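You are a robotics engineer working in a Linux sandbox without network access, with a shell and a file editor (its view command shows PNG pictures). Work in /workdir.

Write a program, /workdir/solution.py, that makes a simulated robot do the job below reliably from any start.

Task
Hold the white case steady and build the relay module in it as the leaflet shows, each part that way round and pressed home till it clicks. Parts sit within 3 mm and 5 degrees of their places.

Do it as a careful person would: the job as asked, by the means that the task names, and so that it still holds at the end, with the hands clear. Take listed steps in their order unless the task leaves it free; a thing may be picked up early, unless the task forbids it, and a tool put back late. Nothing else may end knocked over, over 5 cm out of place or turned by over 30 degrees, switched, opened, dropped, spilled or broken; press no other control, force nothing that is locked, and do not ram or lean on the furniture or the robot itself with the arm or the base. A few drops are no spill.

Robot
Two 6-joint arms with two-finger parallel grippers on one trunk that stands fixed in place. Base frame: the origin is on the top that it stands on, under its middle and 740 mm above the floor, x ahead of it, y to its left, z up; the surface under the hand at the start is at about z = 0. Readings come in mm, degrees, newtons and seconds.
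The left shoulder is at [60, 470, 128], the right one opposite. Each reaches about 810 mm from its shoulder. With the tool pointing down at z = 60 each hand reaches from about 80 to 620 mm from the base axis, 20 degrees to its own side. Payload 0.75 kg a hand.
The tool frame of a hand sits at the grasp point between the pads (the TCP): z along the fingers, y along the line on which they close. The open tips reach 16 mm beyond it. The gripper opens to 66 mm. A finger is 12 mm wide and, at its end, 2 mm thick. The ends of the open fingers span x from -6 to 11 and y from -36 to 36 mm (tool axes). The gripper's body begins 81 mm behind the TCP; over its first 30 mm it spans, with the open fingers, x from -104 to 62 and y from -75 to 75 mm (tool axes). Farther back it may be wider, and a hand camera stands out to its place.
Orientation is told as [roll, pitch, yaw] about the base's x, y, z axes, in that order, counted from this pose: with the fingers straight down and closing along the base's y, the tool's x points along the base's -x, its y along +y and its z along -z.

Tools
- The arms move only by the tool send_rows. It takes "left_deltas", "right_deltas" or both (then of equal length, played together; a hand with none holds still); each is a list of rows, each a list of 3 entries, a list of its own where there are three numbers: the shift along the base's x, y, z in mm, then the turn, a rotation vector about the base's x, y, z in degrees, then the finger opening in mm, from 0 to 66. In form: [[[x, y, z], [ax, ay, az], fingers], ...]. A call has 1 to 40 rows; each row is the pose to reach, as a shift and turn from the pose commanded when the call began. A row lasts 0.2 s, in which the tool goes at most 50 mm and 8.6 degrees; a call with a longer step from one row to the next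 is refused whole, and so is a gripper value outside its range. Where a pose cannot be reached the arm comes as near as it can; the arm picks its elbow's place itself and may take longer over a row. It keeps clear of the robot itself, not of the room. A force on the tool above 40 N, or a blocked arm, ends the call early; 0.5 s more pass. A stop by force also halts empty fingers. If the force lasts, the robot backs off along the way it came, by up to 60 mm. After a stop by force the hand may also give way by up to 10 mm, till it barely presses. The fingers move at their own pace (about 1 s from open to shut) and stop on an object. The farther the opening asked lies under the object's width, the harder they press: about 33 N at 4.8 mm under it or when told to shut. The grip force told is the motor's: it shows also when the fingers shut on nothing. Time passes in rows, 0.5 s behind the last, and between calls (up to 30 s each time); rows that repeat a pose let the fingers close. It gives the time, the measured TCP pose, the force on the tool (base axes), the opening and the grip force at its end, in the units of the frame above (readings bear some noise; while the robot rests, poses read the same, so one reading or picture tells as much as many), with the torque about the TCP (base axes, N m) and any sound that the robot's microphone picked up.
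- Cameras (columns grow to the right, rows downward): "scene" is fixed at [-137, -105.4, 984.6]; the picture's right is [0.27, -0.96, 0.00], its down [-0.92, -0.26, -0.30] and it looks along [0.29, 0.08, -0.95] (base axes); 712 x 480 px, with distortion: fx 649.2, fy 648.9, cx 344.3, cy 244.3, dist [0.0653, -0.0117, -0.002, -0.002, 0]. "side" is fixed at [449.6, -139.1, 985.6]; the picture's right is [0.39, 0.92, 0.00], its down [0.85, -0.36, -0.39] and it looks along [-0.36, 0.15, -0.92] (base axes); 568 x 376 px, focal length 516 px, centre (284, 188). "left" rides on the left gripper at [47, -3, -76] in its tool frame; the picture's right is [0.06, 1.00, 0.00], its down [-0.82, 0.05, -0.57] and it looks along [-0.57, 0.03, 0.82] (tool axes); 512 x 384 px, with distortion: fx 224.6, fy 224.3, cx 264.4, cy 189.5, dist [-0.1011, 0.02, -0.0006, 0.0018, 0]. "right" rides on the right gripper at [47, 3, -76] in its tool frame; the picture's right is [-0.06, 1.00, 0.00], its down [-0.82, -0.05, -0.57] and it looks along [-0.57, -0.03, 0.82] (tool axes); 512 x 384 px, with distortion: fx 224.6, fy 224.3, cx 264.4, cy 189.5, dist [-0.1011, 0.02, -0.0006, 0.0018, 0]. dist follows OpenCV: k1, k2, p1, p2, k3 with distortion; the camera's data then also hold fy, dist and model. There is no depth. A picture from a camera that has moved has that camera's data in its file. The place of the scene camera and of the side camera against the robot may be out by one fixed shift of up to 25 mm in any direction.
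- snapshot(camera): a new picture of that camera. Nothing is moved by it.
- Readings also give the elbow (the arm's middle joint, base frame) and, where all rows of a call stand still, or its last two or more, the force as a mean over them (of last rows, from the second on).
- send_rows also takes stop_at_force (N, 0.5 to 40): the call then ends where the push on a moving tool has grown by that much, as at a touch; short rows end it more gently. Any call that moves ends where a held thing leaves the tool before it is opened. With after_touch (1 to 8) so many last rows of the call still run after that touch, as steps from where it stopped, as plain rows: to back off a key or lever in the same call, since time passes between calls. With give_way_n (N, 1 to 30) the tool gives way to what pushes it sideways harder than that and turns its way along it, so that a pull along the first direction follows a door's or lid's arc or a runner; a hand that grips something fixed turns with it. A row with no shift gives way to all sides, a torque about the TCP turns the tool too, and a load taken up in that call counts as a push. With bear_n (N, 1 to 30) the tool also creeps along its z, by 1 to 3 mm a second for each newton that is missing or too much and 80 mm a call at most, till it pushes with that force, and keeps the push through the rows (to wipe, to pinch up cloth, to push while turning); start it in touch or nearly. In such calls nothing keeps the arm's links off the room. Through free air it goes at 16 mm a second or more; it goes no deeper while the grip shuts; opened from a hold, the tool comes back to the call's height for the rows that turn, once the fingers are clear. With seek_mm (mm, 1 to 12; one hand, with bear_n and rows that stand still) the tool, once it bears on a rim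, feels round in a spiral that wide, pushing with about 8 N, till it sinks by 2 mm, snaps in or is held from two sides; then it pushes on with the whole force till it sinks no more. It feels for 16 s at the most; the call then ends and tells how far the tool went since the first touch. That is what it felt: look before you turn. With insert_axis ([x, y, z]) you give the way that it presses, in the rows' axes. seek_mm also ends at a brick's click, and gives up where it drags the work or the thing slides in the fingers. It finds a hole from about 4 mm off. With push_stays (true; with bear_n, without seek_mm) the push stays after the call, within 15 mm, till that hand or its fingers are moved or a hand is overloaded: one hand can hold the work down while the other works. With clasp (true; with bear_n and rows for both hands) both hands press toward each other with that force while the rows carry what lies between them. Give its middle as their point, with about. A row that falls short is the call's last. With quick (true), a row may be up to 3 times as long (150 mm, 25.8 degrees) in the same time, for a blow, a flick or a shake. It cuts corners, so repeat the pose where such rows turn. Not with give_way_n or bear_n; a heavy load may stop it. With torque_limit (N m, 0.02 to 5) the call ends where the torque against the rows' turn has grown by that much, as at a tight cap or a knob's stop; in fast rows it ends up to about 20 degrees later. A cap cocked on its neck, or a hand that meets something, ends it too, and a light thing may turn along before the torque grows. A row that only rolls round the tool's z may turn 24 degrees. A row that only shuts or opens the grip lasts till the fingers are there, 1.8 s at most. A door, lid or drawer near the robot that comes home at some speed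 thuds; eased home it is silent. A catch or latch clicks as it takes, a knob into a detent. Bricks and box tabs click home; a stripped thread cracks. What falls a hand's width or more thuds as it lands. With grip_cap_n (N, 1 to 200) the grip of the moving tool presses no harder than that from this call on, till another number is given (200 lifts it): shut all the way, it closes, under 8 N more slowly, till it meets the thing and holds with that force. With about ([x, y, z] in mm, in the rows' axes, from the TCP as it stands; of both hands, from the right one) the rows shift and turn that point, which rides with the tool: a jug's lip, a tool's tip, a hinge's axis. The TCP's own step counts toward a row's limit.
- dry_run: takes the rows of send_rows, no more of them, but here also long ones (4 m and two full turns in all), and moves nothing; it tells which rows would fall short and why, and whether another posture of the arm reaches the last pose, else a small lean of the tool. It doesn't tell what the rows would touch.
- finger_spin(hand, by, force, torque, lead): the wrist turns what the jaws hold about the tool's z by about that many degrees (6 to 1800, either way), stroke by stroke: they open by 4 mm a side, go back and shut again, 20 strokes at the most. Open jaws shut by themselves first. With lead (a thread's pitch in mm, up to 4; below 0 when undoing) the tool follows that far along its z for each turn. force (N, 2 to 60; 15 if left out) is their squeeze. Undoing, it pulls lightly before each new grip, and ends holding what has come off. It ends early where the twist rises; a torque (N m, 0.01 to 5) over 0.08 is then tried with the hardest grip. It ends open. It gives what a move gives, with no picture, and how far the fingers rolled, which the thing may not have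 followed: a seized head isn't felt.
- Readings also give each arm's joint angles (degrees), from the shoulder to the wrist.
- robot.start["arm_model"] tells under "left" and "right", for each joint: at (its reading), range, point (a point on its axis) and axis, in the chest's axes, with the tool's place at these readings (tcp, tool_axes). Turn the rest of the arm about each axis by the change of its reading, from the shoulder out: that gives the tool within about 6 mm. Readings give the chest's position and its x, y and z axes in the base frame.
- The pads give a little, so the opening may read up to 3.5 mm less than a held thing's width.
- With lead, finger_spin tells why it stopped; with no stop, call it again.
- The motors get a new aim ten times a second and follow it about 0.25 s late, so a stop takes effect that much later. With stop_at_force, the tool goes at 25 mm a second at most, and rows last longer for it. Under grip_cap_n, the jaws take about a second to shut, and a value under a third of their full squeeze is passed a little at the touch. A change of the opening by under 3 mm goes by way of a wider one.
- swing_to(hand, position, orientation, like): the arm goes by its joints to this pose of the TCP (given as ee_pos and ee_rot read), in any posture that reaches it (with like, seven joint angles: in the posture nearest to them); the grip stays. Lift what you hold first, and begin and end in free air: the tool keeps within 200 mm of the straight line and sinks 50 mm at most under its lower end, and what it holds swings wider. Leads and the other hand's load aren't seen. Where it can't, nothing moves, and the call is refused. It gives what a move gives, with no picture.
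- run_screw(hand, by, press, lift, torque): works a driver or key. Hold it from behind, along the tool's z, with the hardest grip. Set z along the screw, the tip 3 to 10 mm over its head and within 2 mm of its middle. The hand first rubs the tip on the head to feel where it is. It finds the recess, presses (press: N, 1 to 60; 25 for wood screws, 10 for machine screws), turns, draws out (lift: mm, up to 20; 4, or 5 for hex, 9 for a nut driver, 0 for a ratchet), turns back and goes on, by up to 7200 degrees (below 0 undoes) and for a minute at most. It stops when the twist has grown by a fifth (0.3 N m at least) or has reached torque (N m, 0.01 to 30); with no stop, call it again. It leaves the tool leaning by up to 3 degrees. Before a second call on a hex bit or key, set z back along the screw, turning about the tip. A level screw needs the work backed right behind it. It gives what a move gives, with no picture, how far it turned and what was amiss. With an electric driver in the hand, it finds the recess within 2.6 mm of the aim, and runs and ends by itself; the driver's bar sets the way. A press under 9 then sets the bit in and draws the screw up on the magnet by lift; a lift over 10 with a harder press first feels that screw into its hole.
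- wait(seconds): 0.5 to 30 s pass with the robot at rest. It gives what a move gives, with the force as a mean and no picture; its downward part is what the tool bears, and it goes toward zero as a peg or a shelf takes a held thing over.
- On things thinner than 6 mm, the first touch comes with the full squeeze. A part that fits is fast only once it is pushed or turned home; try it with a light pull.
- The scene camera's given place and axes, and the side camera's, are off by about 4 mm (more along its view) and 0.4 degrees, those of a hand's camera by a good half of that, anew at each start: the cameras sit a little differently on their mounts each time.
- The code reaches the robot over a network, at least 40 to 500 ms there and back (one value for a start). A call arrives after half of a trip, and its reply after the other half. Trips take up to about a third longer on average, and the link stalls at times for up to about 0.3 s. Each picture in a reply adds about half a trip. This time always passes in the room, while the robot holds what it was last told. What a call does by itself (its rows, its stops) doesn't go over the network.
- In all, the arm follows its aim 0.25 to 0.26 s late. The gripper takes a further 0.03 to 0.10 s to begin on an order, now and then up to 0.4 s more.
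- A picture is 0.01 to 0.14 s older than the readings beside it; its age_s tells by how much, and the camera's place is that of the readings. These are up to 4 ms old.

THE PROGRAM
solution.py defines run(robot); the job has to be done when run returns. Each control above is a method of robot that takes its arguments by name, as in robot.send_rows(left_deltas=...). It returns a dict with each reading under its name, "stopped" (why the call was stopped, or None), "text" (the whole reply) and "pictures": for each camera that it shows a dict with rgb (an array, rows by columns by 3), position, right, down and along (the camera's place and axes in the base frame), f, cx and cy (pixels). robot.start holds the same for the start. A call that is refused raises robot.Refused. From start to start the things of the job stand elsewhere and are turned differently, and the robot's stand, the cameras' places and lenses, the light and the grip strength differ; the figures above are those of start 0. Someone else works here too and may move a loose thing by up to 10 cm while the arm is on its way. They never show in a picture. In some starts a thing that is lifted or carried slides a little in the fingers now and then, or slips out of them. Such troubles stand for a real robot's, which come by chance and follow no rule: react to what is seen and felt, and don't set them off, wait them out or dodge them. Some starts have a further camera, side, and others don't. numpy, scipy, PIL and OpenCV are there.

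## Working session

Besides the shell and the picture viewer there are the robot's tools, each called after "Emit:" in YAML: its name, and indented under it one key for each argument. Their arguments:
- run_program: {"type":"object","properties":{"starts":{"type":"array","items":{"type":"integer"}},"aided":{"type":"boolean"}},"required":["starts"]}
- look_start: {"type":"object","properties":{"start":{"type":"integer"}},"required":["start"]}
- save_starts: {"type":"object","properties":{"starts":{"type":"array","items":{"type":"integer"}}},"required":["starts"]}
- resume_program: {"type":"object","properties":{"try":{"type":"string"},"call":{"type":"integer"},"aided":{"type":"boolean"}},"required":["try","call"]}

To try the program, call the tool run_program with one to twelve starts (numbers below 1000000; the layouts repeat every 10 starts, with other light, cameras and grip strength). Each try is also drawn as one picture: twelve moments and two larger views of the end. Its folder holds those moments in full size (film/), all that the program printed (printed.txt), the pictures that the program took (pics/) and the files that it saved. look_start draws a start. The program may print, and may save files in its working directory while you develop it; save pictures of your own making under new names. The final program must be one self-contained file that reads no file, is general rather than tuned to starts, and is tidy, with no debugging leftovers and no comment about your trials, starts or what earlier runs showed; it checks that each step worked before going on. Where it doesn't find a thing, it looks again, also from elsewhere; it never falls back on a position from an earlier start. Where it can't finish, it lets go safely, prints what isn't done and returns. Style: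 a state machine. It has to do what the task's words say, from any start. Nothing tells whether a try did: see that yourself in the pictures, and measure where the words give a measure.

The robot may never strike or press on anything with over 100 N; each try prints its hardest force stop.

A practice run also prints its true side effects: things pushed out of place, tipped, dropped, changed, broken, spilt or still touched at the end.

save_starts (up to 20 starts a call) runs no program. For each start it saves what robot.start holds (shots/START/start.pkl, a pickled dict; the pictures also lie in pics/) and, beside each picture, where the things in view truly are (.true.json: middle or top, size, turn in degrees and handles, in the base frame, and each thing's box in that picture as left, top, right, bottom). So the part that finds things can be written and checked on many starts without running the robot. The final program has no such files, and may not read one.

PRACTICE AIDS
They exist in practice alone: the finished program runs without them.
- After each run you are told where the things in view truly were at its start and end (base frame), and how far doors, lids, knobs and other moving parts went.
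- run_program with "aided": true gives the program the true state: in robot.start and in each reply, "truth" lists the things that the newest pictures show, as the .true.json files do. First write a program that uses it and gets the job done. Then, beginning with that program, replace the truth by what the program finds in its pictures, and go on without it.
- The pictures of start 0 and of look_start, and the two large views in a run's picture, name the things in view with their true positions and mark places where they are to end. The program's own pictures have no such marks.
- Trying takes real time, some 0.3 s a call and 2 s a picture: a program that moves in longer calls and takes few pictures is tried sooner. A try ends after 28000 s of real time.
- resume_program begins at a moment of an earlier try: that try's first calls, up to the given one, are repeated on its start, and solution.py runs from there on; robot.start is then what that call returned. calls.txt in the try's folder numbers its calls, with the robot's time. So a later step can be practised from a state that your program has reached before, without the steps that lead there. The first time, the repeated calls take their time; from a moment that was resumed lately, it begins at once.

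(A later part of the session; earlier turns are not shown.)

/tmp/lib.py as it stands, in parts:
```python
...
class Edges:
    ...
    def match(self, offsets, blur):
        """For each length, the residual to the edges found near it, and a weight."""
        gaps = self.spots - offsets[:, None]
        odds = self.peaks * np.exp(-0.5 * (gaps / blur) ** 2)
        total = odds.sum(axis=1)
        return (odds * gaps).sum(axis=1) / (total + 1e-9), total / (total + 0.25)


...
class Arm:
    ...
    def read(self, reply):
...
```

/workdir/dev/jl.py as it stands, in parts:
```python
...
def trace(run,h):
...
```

View /workdir/v/a.png

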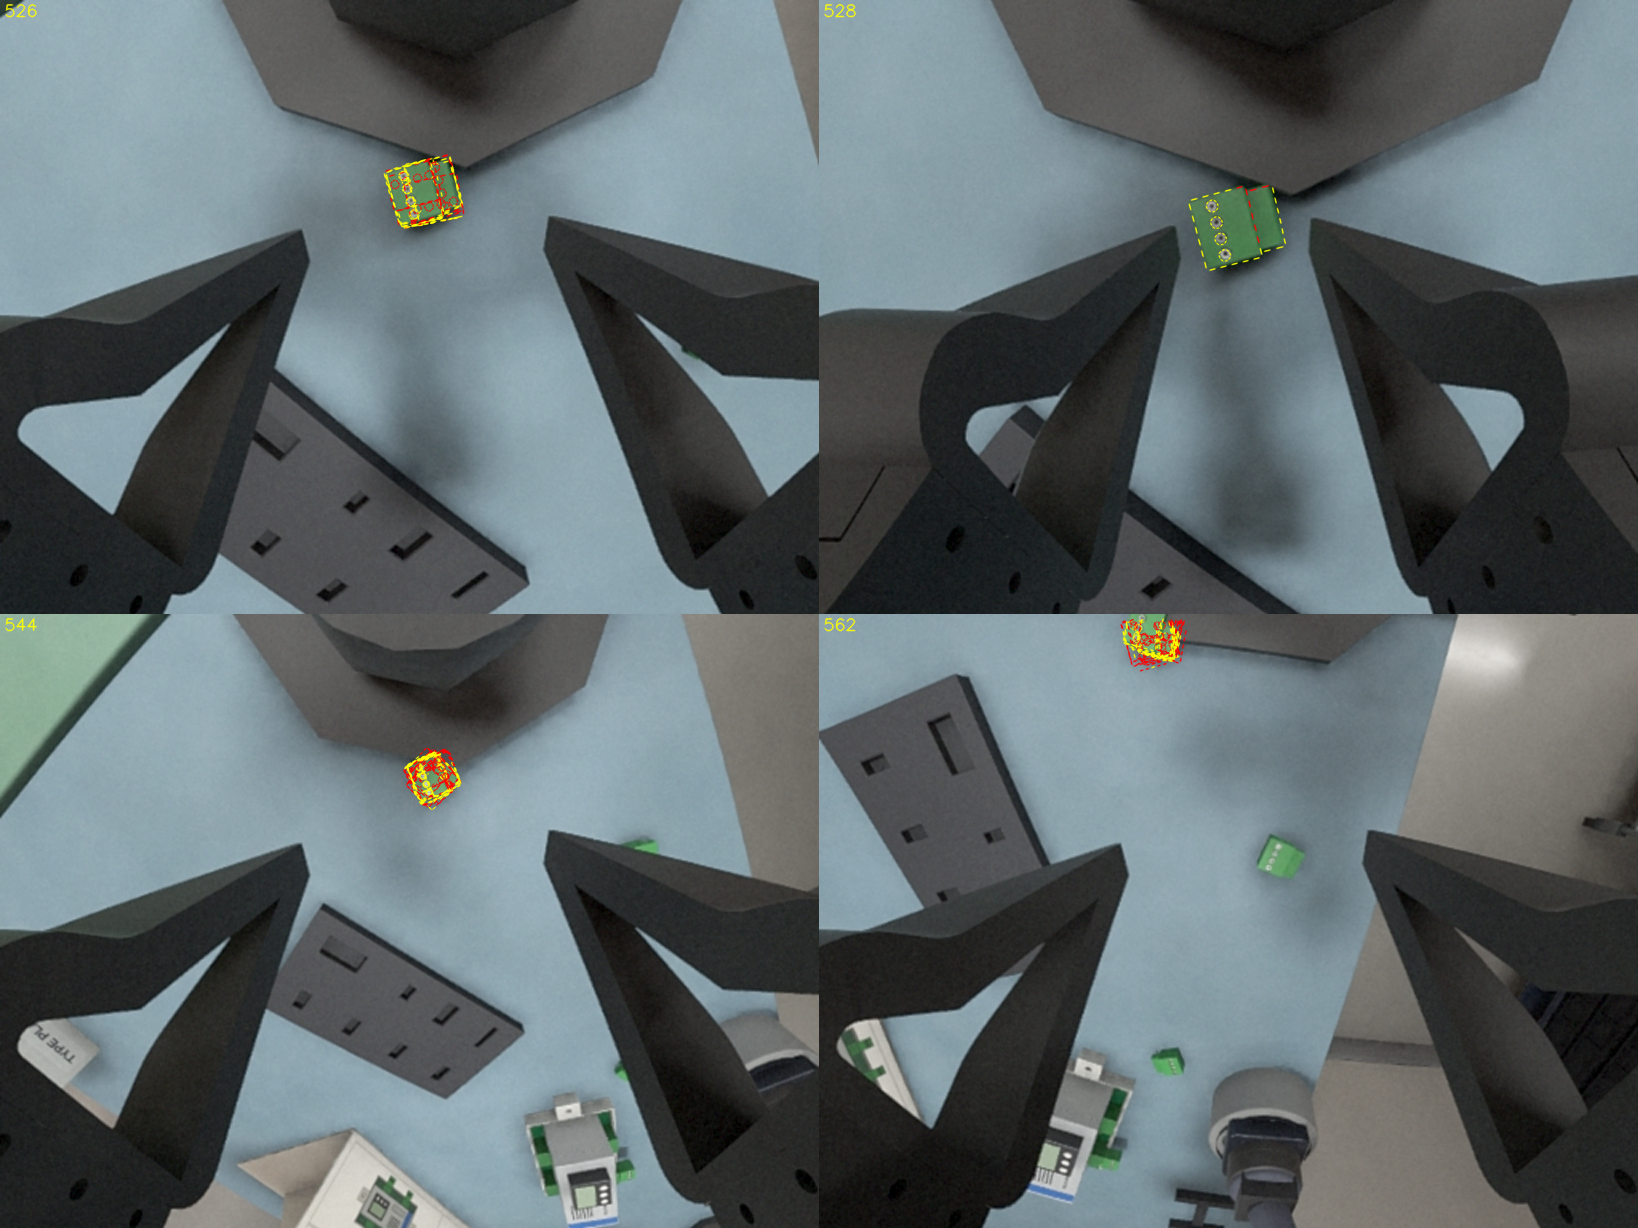

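```bash
cd /workdir/dev; cat > q.py <<'E'
import re,glob
import numpy as np
Z={}
for d in sorted(glob.glob('/workdir/runs/040*')):
    cur='';out=[]
    for l in open(d+'/trace.txt'):
        m=re.match(r'CK \d+ \(\d+\) (\w+) (.*) \d+s',l)
        if m:cur=m[1]
        m=re.match(r'   see (\d+) (\w+).* sup (\S+) n (\d+) \[(.*)\] tilt (\S+) z (\S+)',l)
        if m and cur in('PICK','RELAY','HOLD') and abs(float(m[7]))<8:
            Z.setdefault(m[2],[]).append(float(m[7]))
            if m[2]=='plug':out.append(f'{m[1]}:{m[7]}')
    print(d[-2:],' '.join(out))
for k,v in Z.items():print(k,len(v),np.mean(v).round(2),np.std(v).round(2))
E
python q.py
```

```text
50 426:-2.2 466:0.1 554:-1.6 635:-1.6
51 448:-2.4 511:-0.4 613:-1.9 757:-1.7
52 410:0.2 555:-1.5 634:-1.2 753:-1.2
53 395:1.6 528:3.3 600:-1.2 669:0.1
54 413:0.2 464:-2.0 565:-0.0 639:-0.4
55 423:-3.1 543:-1.5 609:-2.3 729:-1.0
56 384:0.9 492:-1.0 557:-0.4 678:0.9
57 441:-1.1 513:-0.9 594:-0.2 677:-0.9
58 409:-0.9 535:-0.6 637:0.3 763:0.3
59 417:1.1 493:1.1 570:1.2 570:-1.1 637:0.1 716:-0.8
case 139 -0.07 0.82
tray 80 0.11 0.85
orange 20 5.08 1.2
blue 20 4.69 0.72
converter 10 3.33 0.55
fuse 10 3.54 0.49
radio 10 3.21 0.67
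hood 10 -0.53 0.57
display 10 5.31 0.6
plug 42 -0.56 1.24
```

```bash
cd /workdir; cat runs/*/trace.txt | grep '^  !' | sed -E 's/^  ! [0-9]+ //; s/[-0-9.]+/N/g' | cut -c1-170 | sort | uniq -c | sort -rn | head -50; grep -l thud runs/*/trace.txt runs/*/printed.txt
```

```text
    356 ['every row is in reach']
    309 ['heard: snap']
    154 ["right hand would fall short: row N (row N: the arm would meet the robot's body; short by N mm and N degrees; no clear posture reaches the last pose from here; it does w
    149 ['the left upper arm leant on something, up to N N']
     61 ['heard: pop']
     48 ['right hand would fall short: row N (row N: joint N at its end (N is at the shoulder); short by N mm and N degrees; another posture of the arm reaches the last pose)']
     44 ['the right tool went since the first touch: [N, N, N]', 'heard: snap', 'stopped in row N (right hand): it sank and bears again, or is held from two sides; the commanded 
     39 ["right hand would fall short: row N (row N: the arm would meet the robot's body; short by N mm and N degrees; another posture of the arm reaches the last pose)"]
     38 ['right hand would fall short: row N (row N: joint N at its end (N is at the shoulder); short by N mm and N degrees; no clear posture reaches the last pose from here; it 
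     25 ["right hand out of reach, approached as far as the arm can: row N (row N: the arm would meet the robot's body; short by N mm and N degrees)"]
     18 ['the left upper arm leant on something, up to N N', 'stopped in row N (left hand): the arm was blocked (upper arm on something outside); the commanded pose is now the me
     13 ['left hand would fall short: row N (row N: the arm would meet the other arm; short by N mm and N degrees; no clear posture reaches the last pose from here)']
     13 ['left hand out of reach, approached as far as the arm can: row N (row N: the arm would meet the other arm; short by N mm and N degrees)']
      8 ['left hand would fall short: row N (row N: the arm would meet the other arm; short by N mm and N degrees; no clear posture reaches the last pose from here; it does with 
      7 ["right hand would fall short: row N (row N: the arm can't take that pose from this posture; short by N mm and N degrees; another posture of the arm reaches the last pose
      5 ['left hand would fall short: row N (row N: joint N at its end (N is at the shoulder); short by N mm and N degrees; another posture of the arm reaches the last pose)']
      5 ["left hand would fall short: row N (row N: the arm would meet the robot's body; short by N mm and N degrees; no clear posture reaches the last pose from here; it does wi
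      5 ["left hand out of reach, approached as far as the arm can: row N (row N: the arm would meet the robot's body; short by N mm and N degrees)"]
      4 ['the left tool went since the first touch: [N, N, N]', 'heard: snap', 'stopped in row N (left hand): it sank and bears again, or is held from two sides; the commanded po
      4 ["right hand would fall short: row N (row N: the arm can't take that pose from this posture; short by N mm and N degrees; no clear posture reaches the last pose from here
      3 ['the right tool went since the first touch: [N, N, N]', 'stopped in row N (right hand): it sank and bears again, or is held from two sides; the commanded pose is now the
      3 ['the left tool went since the first touch: [N, N, N]', 'stopped in row N (left hand): it sank and bears again, or is held from two sides; the commanded pose is now the m
      3 ['right hand would fall short: row N (row N: the arm would meet the other arm; short by N mm and N degrees; no clear posture reaches the last pose from here; it does with
      2 ['the right tool went since the first touch: [N, N, N]', 'heard: pop', 'stopped in row N (right hand): it sank and bears again, or is held from two sides; the commanded p
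      2 ['stopped in row N (left hand): the held thing left the tool; the commanded pose is now the measured one']
      2 ['stopped in row N (left hand): the arm was blocked (hand on something outside); the commanded pose is now the measured one']
      2 ['right hand would fall short: row N (row N: joint N, N at its end (N is at the shoulder); short by N mm and N degrees; another posture of the arm reaches the last pose)'
      2 ['left hand would fall short: row N (row N: joint N at its end (N is at the shoulder); short by N mm and N degrees; no clear posture reaches the last pose from here; it d
      2 ["left hand would fall short: row N (row N: the arm would meet the robot's body; short by N mm and N degrees; another posture of the arm reaches the last pose)"]
      2 ["left hand would fall short: row N (row N: the arm can't take that pose from this posture; short by N mm and N degrees; no clear posture reaches the last pose from here)
      1 ['the right tool went since the first touch: [N, N, N]']
      1 ['the right tool went since the first touch: [N, N, N]', 'heard: snap, pop', 'stopped in row N (right hand): it sank and bears again, or is held from two sides; the comma
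      1 ['the right tool went since the first touch: [N, N, N]', 'heard: pop']
      1 ['stopped in row N (right hand): the held thing left the tool; the commanded pose is now the measured one']
      1 ['stopped in row N (left hand): the force on the tool passed its limit at N N (the readings are from after the stop); the commanded pose is now the measured one']
      1 ['right hand out of reach, approached as far as the arm can: row N (row N: the arm would meet the other arm; short by N mm and N degrees)']
      1 ['heard: thud', 'stopped in row N (right hand): the held thing left the tool; the commanded pose is now the measured one']
      1 ['heard: snap, pop, pop']
      1 ['heard: snap, pop']
      1 ["right hand would fall short: row N (row N: the arm would meet the robot's body; short by N mm and N degrees; no clear posture reaches the last pose from here)"]
      1 ["left hand would fall short: row N (row N: the arm can't take that pose from this posture; short by N mm and N degrees; another posture of the arm reaches the last pose)
runs/036_start31/trace.txt
runs/036_start31/printed.txt
```

```bash
cd /workdir; for f in $(grep -l 'left the tool' runs/*/trace.txt); do echo == $f; grep -B12 -A8 'left the tool' $f | cut -c1-200; done
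```

```text
== runs/031_start22/trace.txt
  offset 33 7.5 [-0.6  0.  -1.3] [-0.   0.1 -0.5]
>slid left #32 sup 0.92 case [173.3  24.2  -0.3] -55.6 tilt 0.9 hand [-100.1   -0.2   21.5    0.5  -44.6   -0.2] | right #33 sup 0.70 case [172.7  23.6   0.9] -55.9 tilt 0.8 hand [ 35.4 -56.6  34.5   
  offset 33 7.5 [-0.6  0.  -1.3] [-0.   0.1 -0.5]
  offset 36 6.2 [-0.2  0.  -1.3] [-0.  -0.4 -0.5]
>F1.5 left #35 sup 0.94 case [173.   23.7   0.1] -55.2 tilt 1.1 hand [-100.    -0.2   21.6    0.1  -44.6   -1. ] | right #36 sup 0.71 case [172.7  23.    0.8] -55.4 tilt 0.6 hand [ 35.7 -55.3  34.5  -
  offset 36 6.2 [-0.2  0.  -1.3] [-0.  -0.4 -0.5]
  offset 39 5.8 [-1.   0.  -1.1] [ 0.2 -1.1 -5.3]
>F3 left #38 sup 0.74 case [166.8  23.6  -1.1] -54.4 tilt 1.1 hand [-98.4  -0.9  20.7   0.6 -46.4  -4.1] | right #39 sup 0.66 case [172.9  24.3   1.1] -50.0 tilt 0.2 hand [ 34.4 -55.   34.6  -0.4  -1.
  offset 39 5.8 [-1.   0.  -1.1] [ 0.2 -1.1 -5.3]
  offset 42 3.8 [ 1.5  0.  -2.7] [ 1.9  1.3 -1.6]
>F4.5 left #41 sup 0.51 case [147.4  13.3   1.8] -61.4 tilt 3.4 hand [-98.3  -0.9  19.5   5.9 -46.2  -2.7] | right #42 sup 0.44 case [181.4  28.1   1.3] -48.1 tilt 2.3 hand [ 37.9 -53.5  33.    2.7  -
  offset 42 3.8 [ 1.5  0.  -2.7] [ 1.9  1.3 -1.6]
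  ! 43 ['stopped in row 5 (left hand): the held thing left the tool; the commanded pose is now the measured one']
  offset 45 -12.8 [13.3  0.  -6.6] [ 1.5 -0.5 -3.3]
>F6 left #44 sup 0.32 case [132.6   9.8   7.7] -69.1 tilt 8.1 hand [-98.3  -9.7  13.8  -1.9 -45.3   3.3] | right #45 sup 0.19 case [181.6  26.8   5.5] -45.6 tilt 2.6 hand [ 49.  -36.8  29.1   1.   -1.
  offset 48 -8.7 [13.2  0.  -8.7] [ 5.9  2.7 -3.3]
>relaxed left #47 sup 0.25 case [131.4   9.1   6.4] -67.2 tilt 7.5 hand [-98.9  -4.6  13.7  -2.3 -45.8   1.7] | right #48 sup 0.22 case [183.8  28.4   1.7] -45.6 tilt 6.6 hand [ 50.  -42.5  26.7   7. 
real 90s cpu 6s
== runs/035_start16/trace.txt
   see 121 plug 1 sup 0.67 n 88 [-0. -0.  0.  0.  0. -0.] tilt 0.6 z 13.5
   see 121 case sup 0.68 n 229 [-0.3  4.7  0.2 -0.1 -0.2  2.9] tilt 0.4 z -1.4
  offset 121 4.8 [ 0.3  0.  -0.9] [ 0.6 -0.3 -2.4]
  offset 121 4.8 [ 0.3  0.  -0.9] [ 0.6 -0.3 -2.4]
>before F5 right #121 case [200.9  19.4  -1.4] -52.3 tilt 0.4 L [136.7 100.1  18. ] -53.1 24.1 [14.2  5.1 20.4] R [-9.7 -8.2  3.1] gap 4.8 [ 0.3  0.  -0.9] [ 0.6 -0.3 -2.4] 1 0
  offset 121 4.8 [ 0.3  0.  -0.9] [ 0.6 -0.3 -2.4]
   see 123 plug 1 sup 0.66 n 85 [-0.  -0.2 -0.2  0.  -0.   0. ] tilt 1.6 z 13.2
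   see 123 case sup 0.24 n 256 [ 0.2 -0.6  4.4  0.  -0.   0.1] tilt 0.4 z 3.0
   see 123 case sup 0.40 n 247 [-3.8  3.   4.3 -1.  -1.8  3.3] tilt 2.4 z 2.8
PRESS: the case is not where it was
CK 123 (123) RECOVER front plug 1 262s
  offset 125 -4.0 [ 6.5  0.  -0.9] [ 1.  -1.3  1.2]
  ! 130 ['stopped in row 7 (right hand): the held thing left the tool; the commanded pose is now the measured one']
RECOVER: the right arm was held up: stopped in row 7 (right hand): the held thing left the tool; the commanded pose is now the measured one
CK 130 (130) RECOVER front plug 1 275s
CK 134 (134) CHOOSE front plug 1 280s
  plan 15 take 15 plug 1 y90p-12 hold 16 y0p-45 x -99
CK 134 (134) FIND front plug 1 280s
   rate 142 side plug 1 q 0.00 sup 0.00 at [234.  86.   0.] 179 tilt 0.0
   rate 144 right plug 1 q 0.25 sup 0.39 at [129.  -4.   1.] 3 tilt 0.7
   rate 144 right plug 1 q 0.22 sup 0.37 at [126.   1.  -1.] 94 tilt 0.2
   rate 144 right plug 1 q 0.17 sup 0.32 at [131.  -4.   2.] -177 tilt 0.2
== runs/035_start8/trace.txt
  offset 173 2.9 [-1.2  0.  -2.2] [ 3.3  0.1 -2.5]
  offset 173 2.9 [-1.2  0.  -2.2] [ 3.3  0.1 -2.5]
>before F5 right #173 case [171.4 -20.6   0.3] -87.0 tilt 0.7 L [166.8  80.5  17.8] -96.5 24.5 [10.1 -7.9 17.9] R [-11.6  -2.9   6.3] gap 2.9 [-1.2  0.  -2.2] [ 3.3  0.1 -2.5] 2 0
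  offset 173 2.9 [-1.2  0.  -2.2] [ 3.3  0.1 -2.5]
   see 175 plug 2 sup 0.34 n 41 [-0.  0.  0.  0.  0. -0.] tilt 3.7 z 14.0
   see 175 plug 2 sup 0.69 n 18 [-0.   0.9 -2.2 10.5 -0.   0.1] tilt 13.9 z 12.0
   see 175 case sup 0.17 n 352 [ 2.1  0.7 -1.6  0.2 -0.1  0.3] tilt 0.8 z -1.3
   see 175 case sup 0.20 n 343 [ 1.4  3.   0.3  2.5 -0.3  2.1] tilt 2.9 z 0.6
PRESS: the case is not where it was
CK 175 (175) RECOVER front plug 2 330s
  offset 177 -21.6 [ 6.3  0.  -4.4] [13.6 -1.   0.3]
  ! 178 ['heard: pop']
  ! 179 ['stopped in row 1 (left hand): the held thing left the tool; the commanded pose is now the measured one']
RECOVER: the right arm was held up: stopped in row 1 (left hand): the held thing left the tool; the commanded pose is now the measured one
CK 179 (179) RECOVER front plug 2 337s
  offset 181 -19.6 [ 9.6  0.  43.5] [13.2 -1.5  0.6]
CK 190 (190) CHOOSE front plug 2 349s
  plan 16 take 16 plug 2 y90p10 hold 16 y0p-40 x -98
CK 190 (190) HOLD front plug 2 349s
   rate 192 left case q 0.10 sup 0.34 at [169. -26.  10.] -91 tilt 3.3
   rate 192 left case q 0.22 sup 0.43 at [158. -34.   6.] -69 tilt 4.0
HOLD: the case is not where it was
== runs/036_start31/trace.txt
   see 587 case sup 0.78 n 184 [ 0.3  0.   0.3  0.1 -0.  -0.1] tilt 0.5 z -0.2
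  offset 587 8.4 [-3.4  0.   3.6] [-0.3  0.6  0.4] F [ -2.5 -12.2   0.8] case [188.3  18.1  -0.2] -96.9 [ 0.6 -0.8 19.7]
PRESS: the plug 1 did not click home
CK 588 (588) RECOVER front plug 1 1308s
  offset 590 8.4 [-7.4  0.   8.4] [-0.3  1.3  0.5] F [-0.1 -8.4 -1.5] case [188.3  18.1  -0.2] -96.9 [-0.1 -1.4 19.7]
CK 598 (598) CHOOSE front plug 1 1349s
  plan 3 take 6 plug 1 y-90p8 hold 12 y150p56 x (-68, 17)
CK 598 (598) HOLD front plug 1 1349s
   rate 600 left case q 0.74 sup 0.88 at [189.  16.   1.] -97 tilt 0.5
  ! 606 ['heard: pop']
CK 606 (606) PICK front plug 1 1371s
CK 606 (606) ALIGN front plug 1 1371s
  ! 607 ['heard: thud', 'stopped in row 12 (right hand): the held thing left the tool; the commanded pose is now the measured one']
ALIGN: the right arm was held up: stopped in row 12 (right hand): the held thing left the tool; the commanded pose is now the measured one
CK 607 (607) RECOVER front plug 1 1378s
  offset 608 -129.1 [199.1   0.  206.1] [ -3.2   6.3 -80.8] F [4.4 8.7 3. ] case [188.3  18.1  -0.2] -96.9 [-2.   1.7  0.5]
CK 616 (616) CHOOSE front plug 1 1397s
  plan 3 take 6 plug 1 y-90p8 hold 12 y150p56 x (-68, 17)
CK 616 (616) FIND front plug 1 1397s
   rate 618 scene plug 1 q 0.56 sup 0.71 at [281. 227.   0.] -76 tilt 0.4
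   rate 618 scene plug 1 q 0.66 sup 0.78 at [283. 223.  -2.] 14 tilt 0.6
   rate 618 scene plug 1 q 0.49 sup 0.61 at [280. 224.  -3.] 104 tilt 0.2
```

```bash
cd /workdir/dev; cat > q.py <<'E'
import re,glob
import numpy as np
for d in sorted(glob.glob('/workdir/runs/03[6-9]*')+glob.glob('/workdir/runs/040*')):
    cur='';out=[];prev=None
    try:L=open(d+'/trace.txt').read().split('\n')
    except:continue
    for l in L:
        m=re.match(r'CK \d+ \(\d+\) (\w+) (.*) \d+s',l)
        if m:cur=m[1]
        m=re.match(r'   see (\d+) (\w+)(.*) sup (\S+) n (\d+) \[(.*)\] tilt (\S+) z (\S+)',l)
        if m:
            if prev and prev[1]==m[1] and prev[2]==m[2] and m[2] not in('case','tray') and float(prev[4])<.55 and float(m[4])>max(.5,float(prev[4])+.2) and float(m[8])>7:
                t=np.array(m[6].split(),float);out.append(f'{cur[:3]}:{m[2]}@{m[1]} x{t[0]:.0f} y{t[1]:.0f} z{t[2]:.0f} r{np.abs(t[3:]).max():.0f}')
            prev=m
    print(d[-11:],sum(l.startswith('CK') and ' RELEASE ' in l for l in L),out)
E
python q.py; sed -n '/^CK 606 (606) ALIGN/,$p' ../runs/036_start31/trace.txt | cut -c1-200 | head -60
```

```text
036_start30 14 ['ALI:blue@161 x0 y0 z-4 r0', 'ALI:orange@200 x0 y-0 z-2 r3']
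036_start31 19 ['PRE:plug@776 x-0 y-1 z-4 r9', 'PRE:plug@888 x-0 y1 z0 r2']
036_start32 19 ['ALI:blue@189 x-0 y0 z-3 r1', 'PIC:plug@537 x-0 y-6 z1 r1', 'PIC:plug@703 x1 y-8 z0 r3']
036_start33 13 ['ALI:converter@254 x-1 y0 z-3 r4']
036_start34 14 []
036_start35 18 ['ALI:plug@987 x-0 y-2 z-1 r2']
036_start36 13 ['PIC:plug@509 x-0 y-5 z-0 r1']
036_start37 16 []
036_start38 14 []
036_start39 12 ['ALI:hood@342 x0 y-0 z3 r2', 'ALI:hood@377 x-0 y0 z2 r3']
037_start30 0 []
038_start30 0 []
039_start40 1 []
039_start43 7 []
039_start46 4 []
040_start50 14 []
040_start51 14 []
040_start52 14 ['ALI:orange@106 x0 y-0 z-2 r5', 'ALI:fuse@248 x-0 y0 z-4 r1', 'PIC:radio@277 x-0 y0 z-10 r2']
040_start53 15 ['ALI:converter@211 x1 y-0 z-2 r0']
040_start54 14 ['ALI:orange@185 x-1 y0 z-3 r1']
040_start55 14 []
040_start56 14 []
040_start57 14 []
040_start58 16 ['ALI:orange@183 x-0 y-0 z-2 r0']
040_start59 14 []
CK 606 (606) ALIGN front plug 1 1371s
  ! 607 ['heard: thud', 'stopped in row 12 (right hand): the held thing left the tool; the commanded pose is now the measured one']
ALIGN: the right arm was held up: stopped in row 12 (right hand): the held thing left the tool; the commanded pose is now the measured one
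CK 607 (607) RECOVER front plug 1 1378s
  offset 608 -129.1 [199.1   0.  206.1] [ -3.2   6.3 -80.8] F [4.4 8.7 3. ] case [188.3  18.1  -0.2] -96.9 [-2.   1.7  0.5]
CK 616 (616) CHOOSE front plug 1 1397s
  plan 3 take 6 plug 1 y-90p8 hold 12 y150p56 x (-68, 17)
CK 616 (616) FIND front plug 1 1397s
   rate 618 scene plug 1 q 0.56 sup 0.71 at [281. 227.   0.] -76 tilt 0.4
   rate 618 scene plug 1 q 0.66 sup 0.78 at [283. 223.  -2.] 14 tilt 0.6
   rate 618 scene plug 1 q 0.49 sup 0.61 at [280. 224.  -3.] 104 tilt 0.2
   rate 618 scene plug 1 q 0.73 sup 0.86 at [283. 222.  -3.] -165 tilt 0.3
   rate 618 side plug 1 q 0.67 sup 0.81 at [288. 234.  -2.] -144 tilt 0.0
   rate 618 side plug 1 q 0.69 sup 0.87 at [287. 234.  -1.] -54 tilt 0.2
   rate 618 side plug 1 q 0.42 sup 0.62 at [282. 237.  -2.] 36 tilt 0.1
   rate 618 side plug 1 q 0.43 sup 0.63 at [287. 233.  -5.] 126 tilt 0.2
   rate 620 left plug 1 q 0.81 sup 0.95 at [281. 223.   5.] -157 tilt 0.7
   rate 620 left plug 1 q 0.53 sup 0.70 at [282. 226.  -3.] -65 tilt 0.3
   rate 620 left plug 1 q 0.60 sup 0.70 at [281. 223.   2.] 24 tilt 0.2
   rate 620 left plug 1 q 0.46 sup 0.62 at [281. 226.  -4.] 112 tilt 0.4
   rate 620 left plug 1 q 0.51 sup 0.70 at [282. 226.  -2.] -63 tilt 0.5
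   rate 620 left plug 1 q 0.62 sup 0.73 at [281. 223.   3.] 27 tilt 0.1
   rate 620 left plug 1 q 0.46 sup 0.60 at [282. 226.  -5.] 116 tilt 0.7
   rate 620 left plug 1 q 0.79 sup 0.93 at [281. 223.   4.] -155 tilt 0.6
   rate 620 left plug 1 q 0.68 sup 0.81 at [281. 223.   4.] -150 tilt 0.2
   rate 620 left plug 1 q 0.53 sup 0.69 at [282. 226.  -2.] -61 tilt 0.5
   rate 620 left plug 1 q 0.59 sup 0.74 at [281. 223.   2.] 30 tilt 0.2
   rate 620 left plug 1 q 0.39 sup 0.53 at [282. 225.  -5.] 120 tilt 0.5
 chart [-0.9 -0.2  0.4  2.3  0.1 -2.  -1.5 -0.5  0.5  4.5  0.2  4.1] [18.7 -3.5 -5.8] [('tray', 211, -218, -114), ('case', 188, 17, -97), ('leaflet', 454, -48, -87), ('plug 1', 281, 222, -158), ('plug
CK 620 (620) CHOOSE front plug 1 1418s
  plan 16 take 16 display y180p-0 hold 16 y0p-45 x (-94, 0)
CK 620 (620) HOLD display 1418s
   rate 623 left case q 0.71 sup 0.88 at [187.  16.   0.] -97 tilt 0.2
   see 625 case sup 0.83 n 131 [ 1.2  0.6 -1.2  0.6  0.2  0. ] tilt 0.6 z -1.0
CK 631 (631) PICK display 1434s
   rate 633 right case q 0.75 sup 0.85 at [188.  16.   1.] -97 tilt 0.8
   see 635 case sup 0.79 n 633 [ 0.1  0.2 -0.3  0.   0.1 -0. ] tilt 0.7 z 0.9
   see 635 display sup 0.93 n 116 [-0.8  0.1 -1.1 -0.   0.1  0.1] tilt 0.6 z 50.8
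CK 639 (639) PRESS display 1463s
  offset 639 -1.1 [-0.8  0.1  0. ] [-0.   0.1  0.1] F [0.7 3.  7.6] case [187.7  16.2   0.9] -97.1 [ 1.   0.7 -0.1]
  offset 640 -1.1 [-0.7  0.   0. ] [-0.   0.1  0.1] F [ 2.2  9.2 14.8] case [187.7  16.2   0.9] -97.1 [-0.1 -0.9 -0.8]
  offset 641 -1.1 [-0.6  0.   0. ] [-0.   0.1  0.1] F [-1.5 -0.5 12.8] case [187.7  16.2   0.9] -97.1 [ 1.2 -1.3 -1. ]
  ! 642 ['heard: pop']
  ! 643 ['the right tool went since the first touch: [-0.2, -0.6, 0.2]', 'heard: snap', 'stopped in row 3 (right hand): it sank and bears again, or is held from two sides; the commanded pose is now th
CK 643 (643) RELEASE display 1477s
   see 647 case sup 0.85 n 680 [ 1.  -0.1 -0.4 -0.   0.2  0.2] tilt 0.5 z 0.5
   see 647 display sup 0.95 n 110 [-0.3  0.1 -0.8 -0.   0.1  0.1] tilt 0.4 z 50.6
CK 647 (647) CHOOSE display 1488s
  plan 11 take 12 plug 2 y-90p16 hold 15 y-90p-45 x (-25, 17)
CK 647 (647) HOLD front plug 1 1489s
   rate 655 left case q 0.69 sup 0.86 at [188.  15.   2.] -97 tilt 0.9
  ! 661 ['heard: snap']
CK 661 (661) PICK front plug 1 1526s
   rate 663 right plug 2 q 0.86 sup 0.94 at [  63. -284.    1.] 66 tilt 0.5
   rate 663 right plug 2 q 0.44 sup 0.58 at [  68. -286.  -16.] 156 tilt 0.4
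   rate 663 right plug 2 q 0.43 sup 0.52 at [  64. -284.    3.] -114 tilt 1.0
   rate 663 right plug 2 q 0.39 sup 0.54 at [  68. -286.  -16.] -24 tilt 0.4
   see 665 plug 2 sup 0.94 n 76 [-0.1  0.  -0.4 -0.8 -0.1  0.2] tilt 1.3 z 1.1
   see 672 plug 2 sup 0.94 n 68 [-0.  -0.2 -0.7 -0.2 -0.  -0. ] tilt 1.8 z 48.4
CK 672 (672) ALIGN front plug 1 1554s
```

```bash
cd /workdir; grep -n 'chart\|not where\|MAKE_ROOM\|has moved' runs/040_start58/trace.txt | cut -c1-330; echo;  grep -n 'chart\|not where\|MAKE_ROOM\|has moved' runs/040_start52/trace.txt | cut -c1-330; cat runs/040_start58/printed.txt | tail -5
```

```text
129: chart [-0.1  0.3  0.1  0.5  0.8  2.9 -0.5  0.   0.3 -0.6  2.4 -1.1] [-14.4  -8.8  -1.7] [('tray', 230, -251, -87), ('case', 167, -7, -91), ('board', 54, 294, -71), ('hood', 187, 266, -103), ('leaflet', 477, 5, -79), ('plug 1', 12, -223, 80), ('plug 2', -15, -127, -71), ('plug 3', 71, -178, -116), ('plug 4', -3, -291, 84)]
483:CK 437 (437) MAKE_ROOM front left plug 1074s
488: chart [ 0.2  0.4  0.2  0.2  0.8  3.2 -0.2 -0.   0.4 -0.4  2.5 -0.7] [-15.8  -9.   -0.3] [('tray', 229, -252, -88), ('case', 183, 6, -101), ('leaflet', 478, 5, -79), ('plug 2', -17, -127, -71), ('plug 3', 71, -179, -116), ('plug 4', -4, -292, 83)]
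656:HOLD: the case is not where it was
667: chart [ 0.2  0.4  0.2  0.1  0.9  3.2 -0.5 -0.   0.3 -0.   2.6 -1. ] [-16.5  -9.    0.2] [('tray', 228, -252, -88), ('case', 181, 10, -102), ('leaflet', 478, 5, -79), ('plug 4', -5, -292, 83)]
794: chart [ 0.3  0.4  0.2  0.2  0.8  3.3 -0.6 -0.   0.2  0.2  2.7 -1. ] [-16.8  -9.1   0.3] [('tray', 228, -251, -88), ('case', 180, 10, -102), ('leaflet', 478, 4, -79)]

142: chart [-0.4 -0.3  0.2  1.4  2.4  1.2  0.3  0.   0.5  1.3  1.9 -3.4] [-0.8 11.5 -2. ] [('tray', 242, -287, -125), ('case', 175, 21, -56), ('board', 42, 275, -118), ('hood', 218, 272, -70), ('leaflet', 459, 104, -107), ('plug 1', 95, -156, -124), ('plug 2', 48, -277, 52), ('plug 3', 58, -216, 101), ('plug 4', 24, -156, -121)]
512:ALIGN: the case is not where it was
532: chart [-0.4  0.  -0.3  1.5  3.1  1.5 -0.5  0.   0.7  2.1  1.6 -4.1] [-2.1 12.2 -0.8] [('tray', 241, -287, -126), ('case', 181, 27, -52), ('leaflet', 458, 105, -107), ('plug 2', 46, -277, 52), ('plug 3', 56, -215, 101), ('plug 4', 24, -155, -121)]
577:CK 520 (520) MAKE_ROOM front right plug 1782s
582: chart [-0.5 -0.1 -0.1  1.6  3.   1.6 -0.6 -0.1  0.8  2.   1.6 -4.2] [-2.2 11.8 -0.5] [('tray', 241, -287, -126), ('case', 186, 5, -75), ('leaflet', 458, 105, -107), ('plug 2', 46, -277, 52), ('plug 3', 57, -216, 101), ('plug 4', 24, -155, -121)]
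794: chart [-0.7  0.  -0.4  2.   3.1  1.5 -0.7 -0.1  0.7  1.8  1.8 -4.6] [-1.6 11.1 -0.4] [('tray', 241, -288, -126), ('case', 185, 6, -74), ('leaflet', 458, 105, -107)]
  ! 356 ['heard: snap, pop, pop']
  ! 370 ['heard: pop']
HOLD: the case is not where it was
The module is built.
real 1978s cpu 85s
```

```bash
cd /workdir; ls -lt v | head -40; ls runs | head -20; ls runs/00[1-4]*/pics | head -80
```

```text
total 3656
-rw-r--r-- 1 agent agent 2312888 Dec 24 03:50 a.png
-rw-r--r-- 1 agent agent  343849 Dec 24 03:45 t.png
-rw-r--r-- 1 agent agent 1085111 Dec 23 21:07 b.png
002_start8
003_start8
004_start9
005_start8
006_start8
006_start9
007_start8
007_start9
008_start17
009_start17
010_start16
011_start16
012_start16
013_start16
014_start16
015_start16
016_start16
017_start16
018_start16
019_start16
runs/002_start8/pics:
000_left.json
000_left.png
000_right.json
000_right.png
000_scene.json
000_scene.png
000_side.json
000_side.png

runs/003_start8/pics:
000_left.json
000_left.png
000_right.json
000_right.png
000_scene.json
000_scene.png
000_side.json
000_side.png
002_left.json
002_left.png
004_left.json
004_left.png
006_left.json
006_left.png
009_left.json
009_left.png
011_left.json
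011_left.png
013_left.json
013_left.png
016_left.json
016_left.png
018_left.json
018_left.png
020_left.json
020_left.png
023_left.json
023_left.png
027_right.json
027_right.png
029_right.json
029_right.png
031_right.json
031_right.png

runs/004_start9/pics:
000_left.json
000_left.png
000_right.json
000_right.png
000_scene.json
000_scene.png
000_side.json
000_side.png
003_left.json
003_left.png
006_left.json
006_left.png
008_left.json
008_left.png
011_left.json
011_left.png
014_left.json
014_left.png
016_left.json
016_left.png
020_left.json
020_left.png
022_left.json
022_left.png
025_left.json
025_left.png
027_left.json
027_left.png
031_left.json
031_left.png
033_left.json
033_left.png
036_left.json
```

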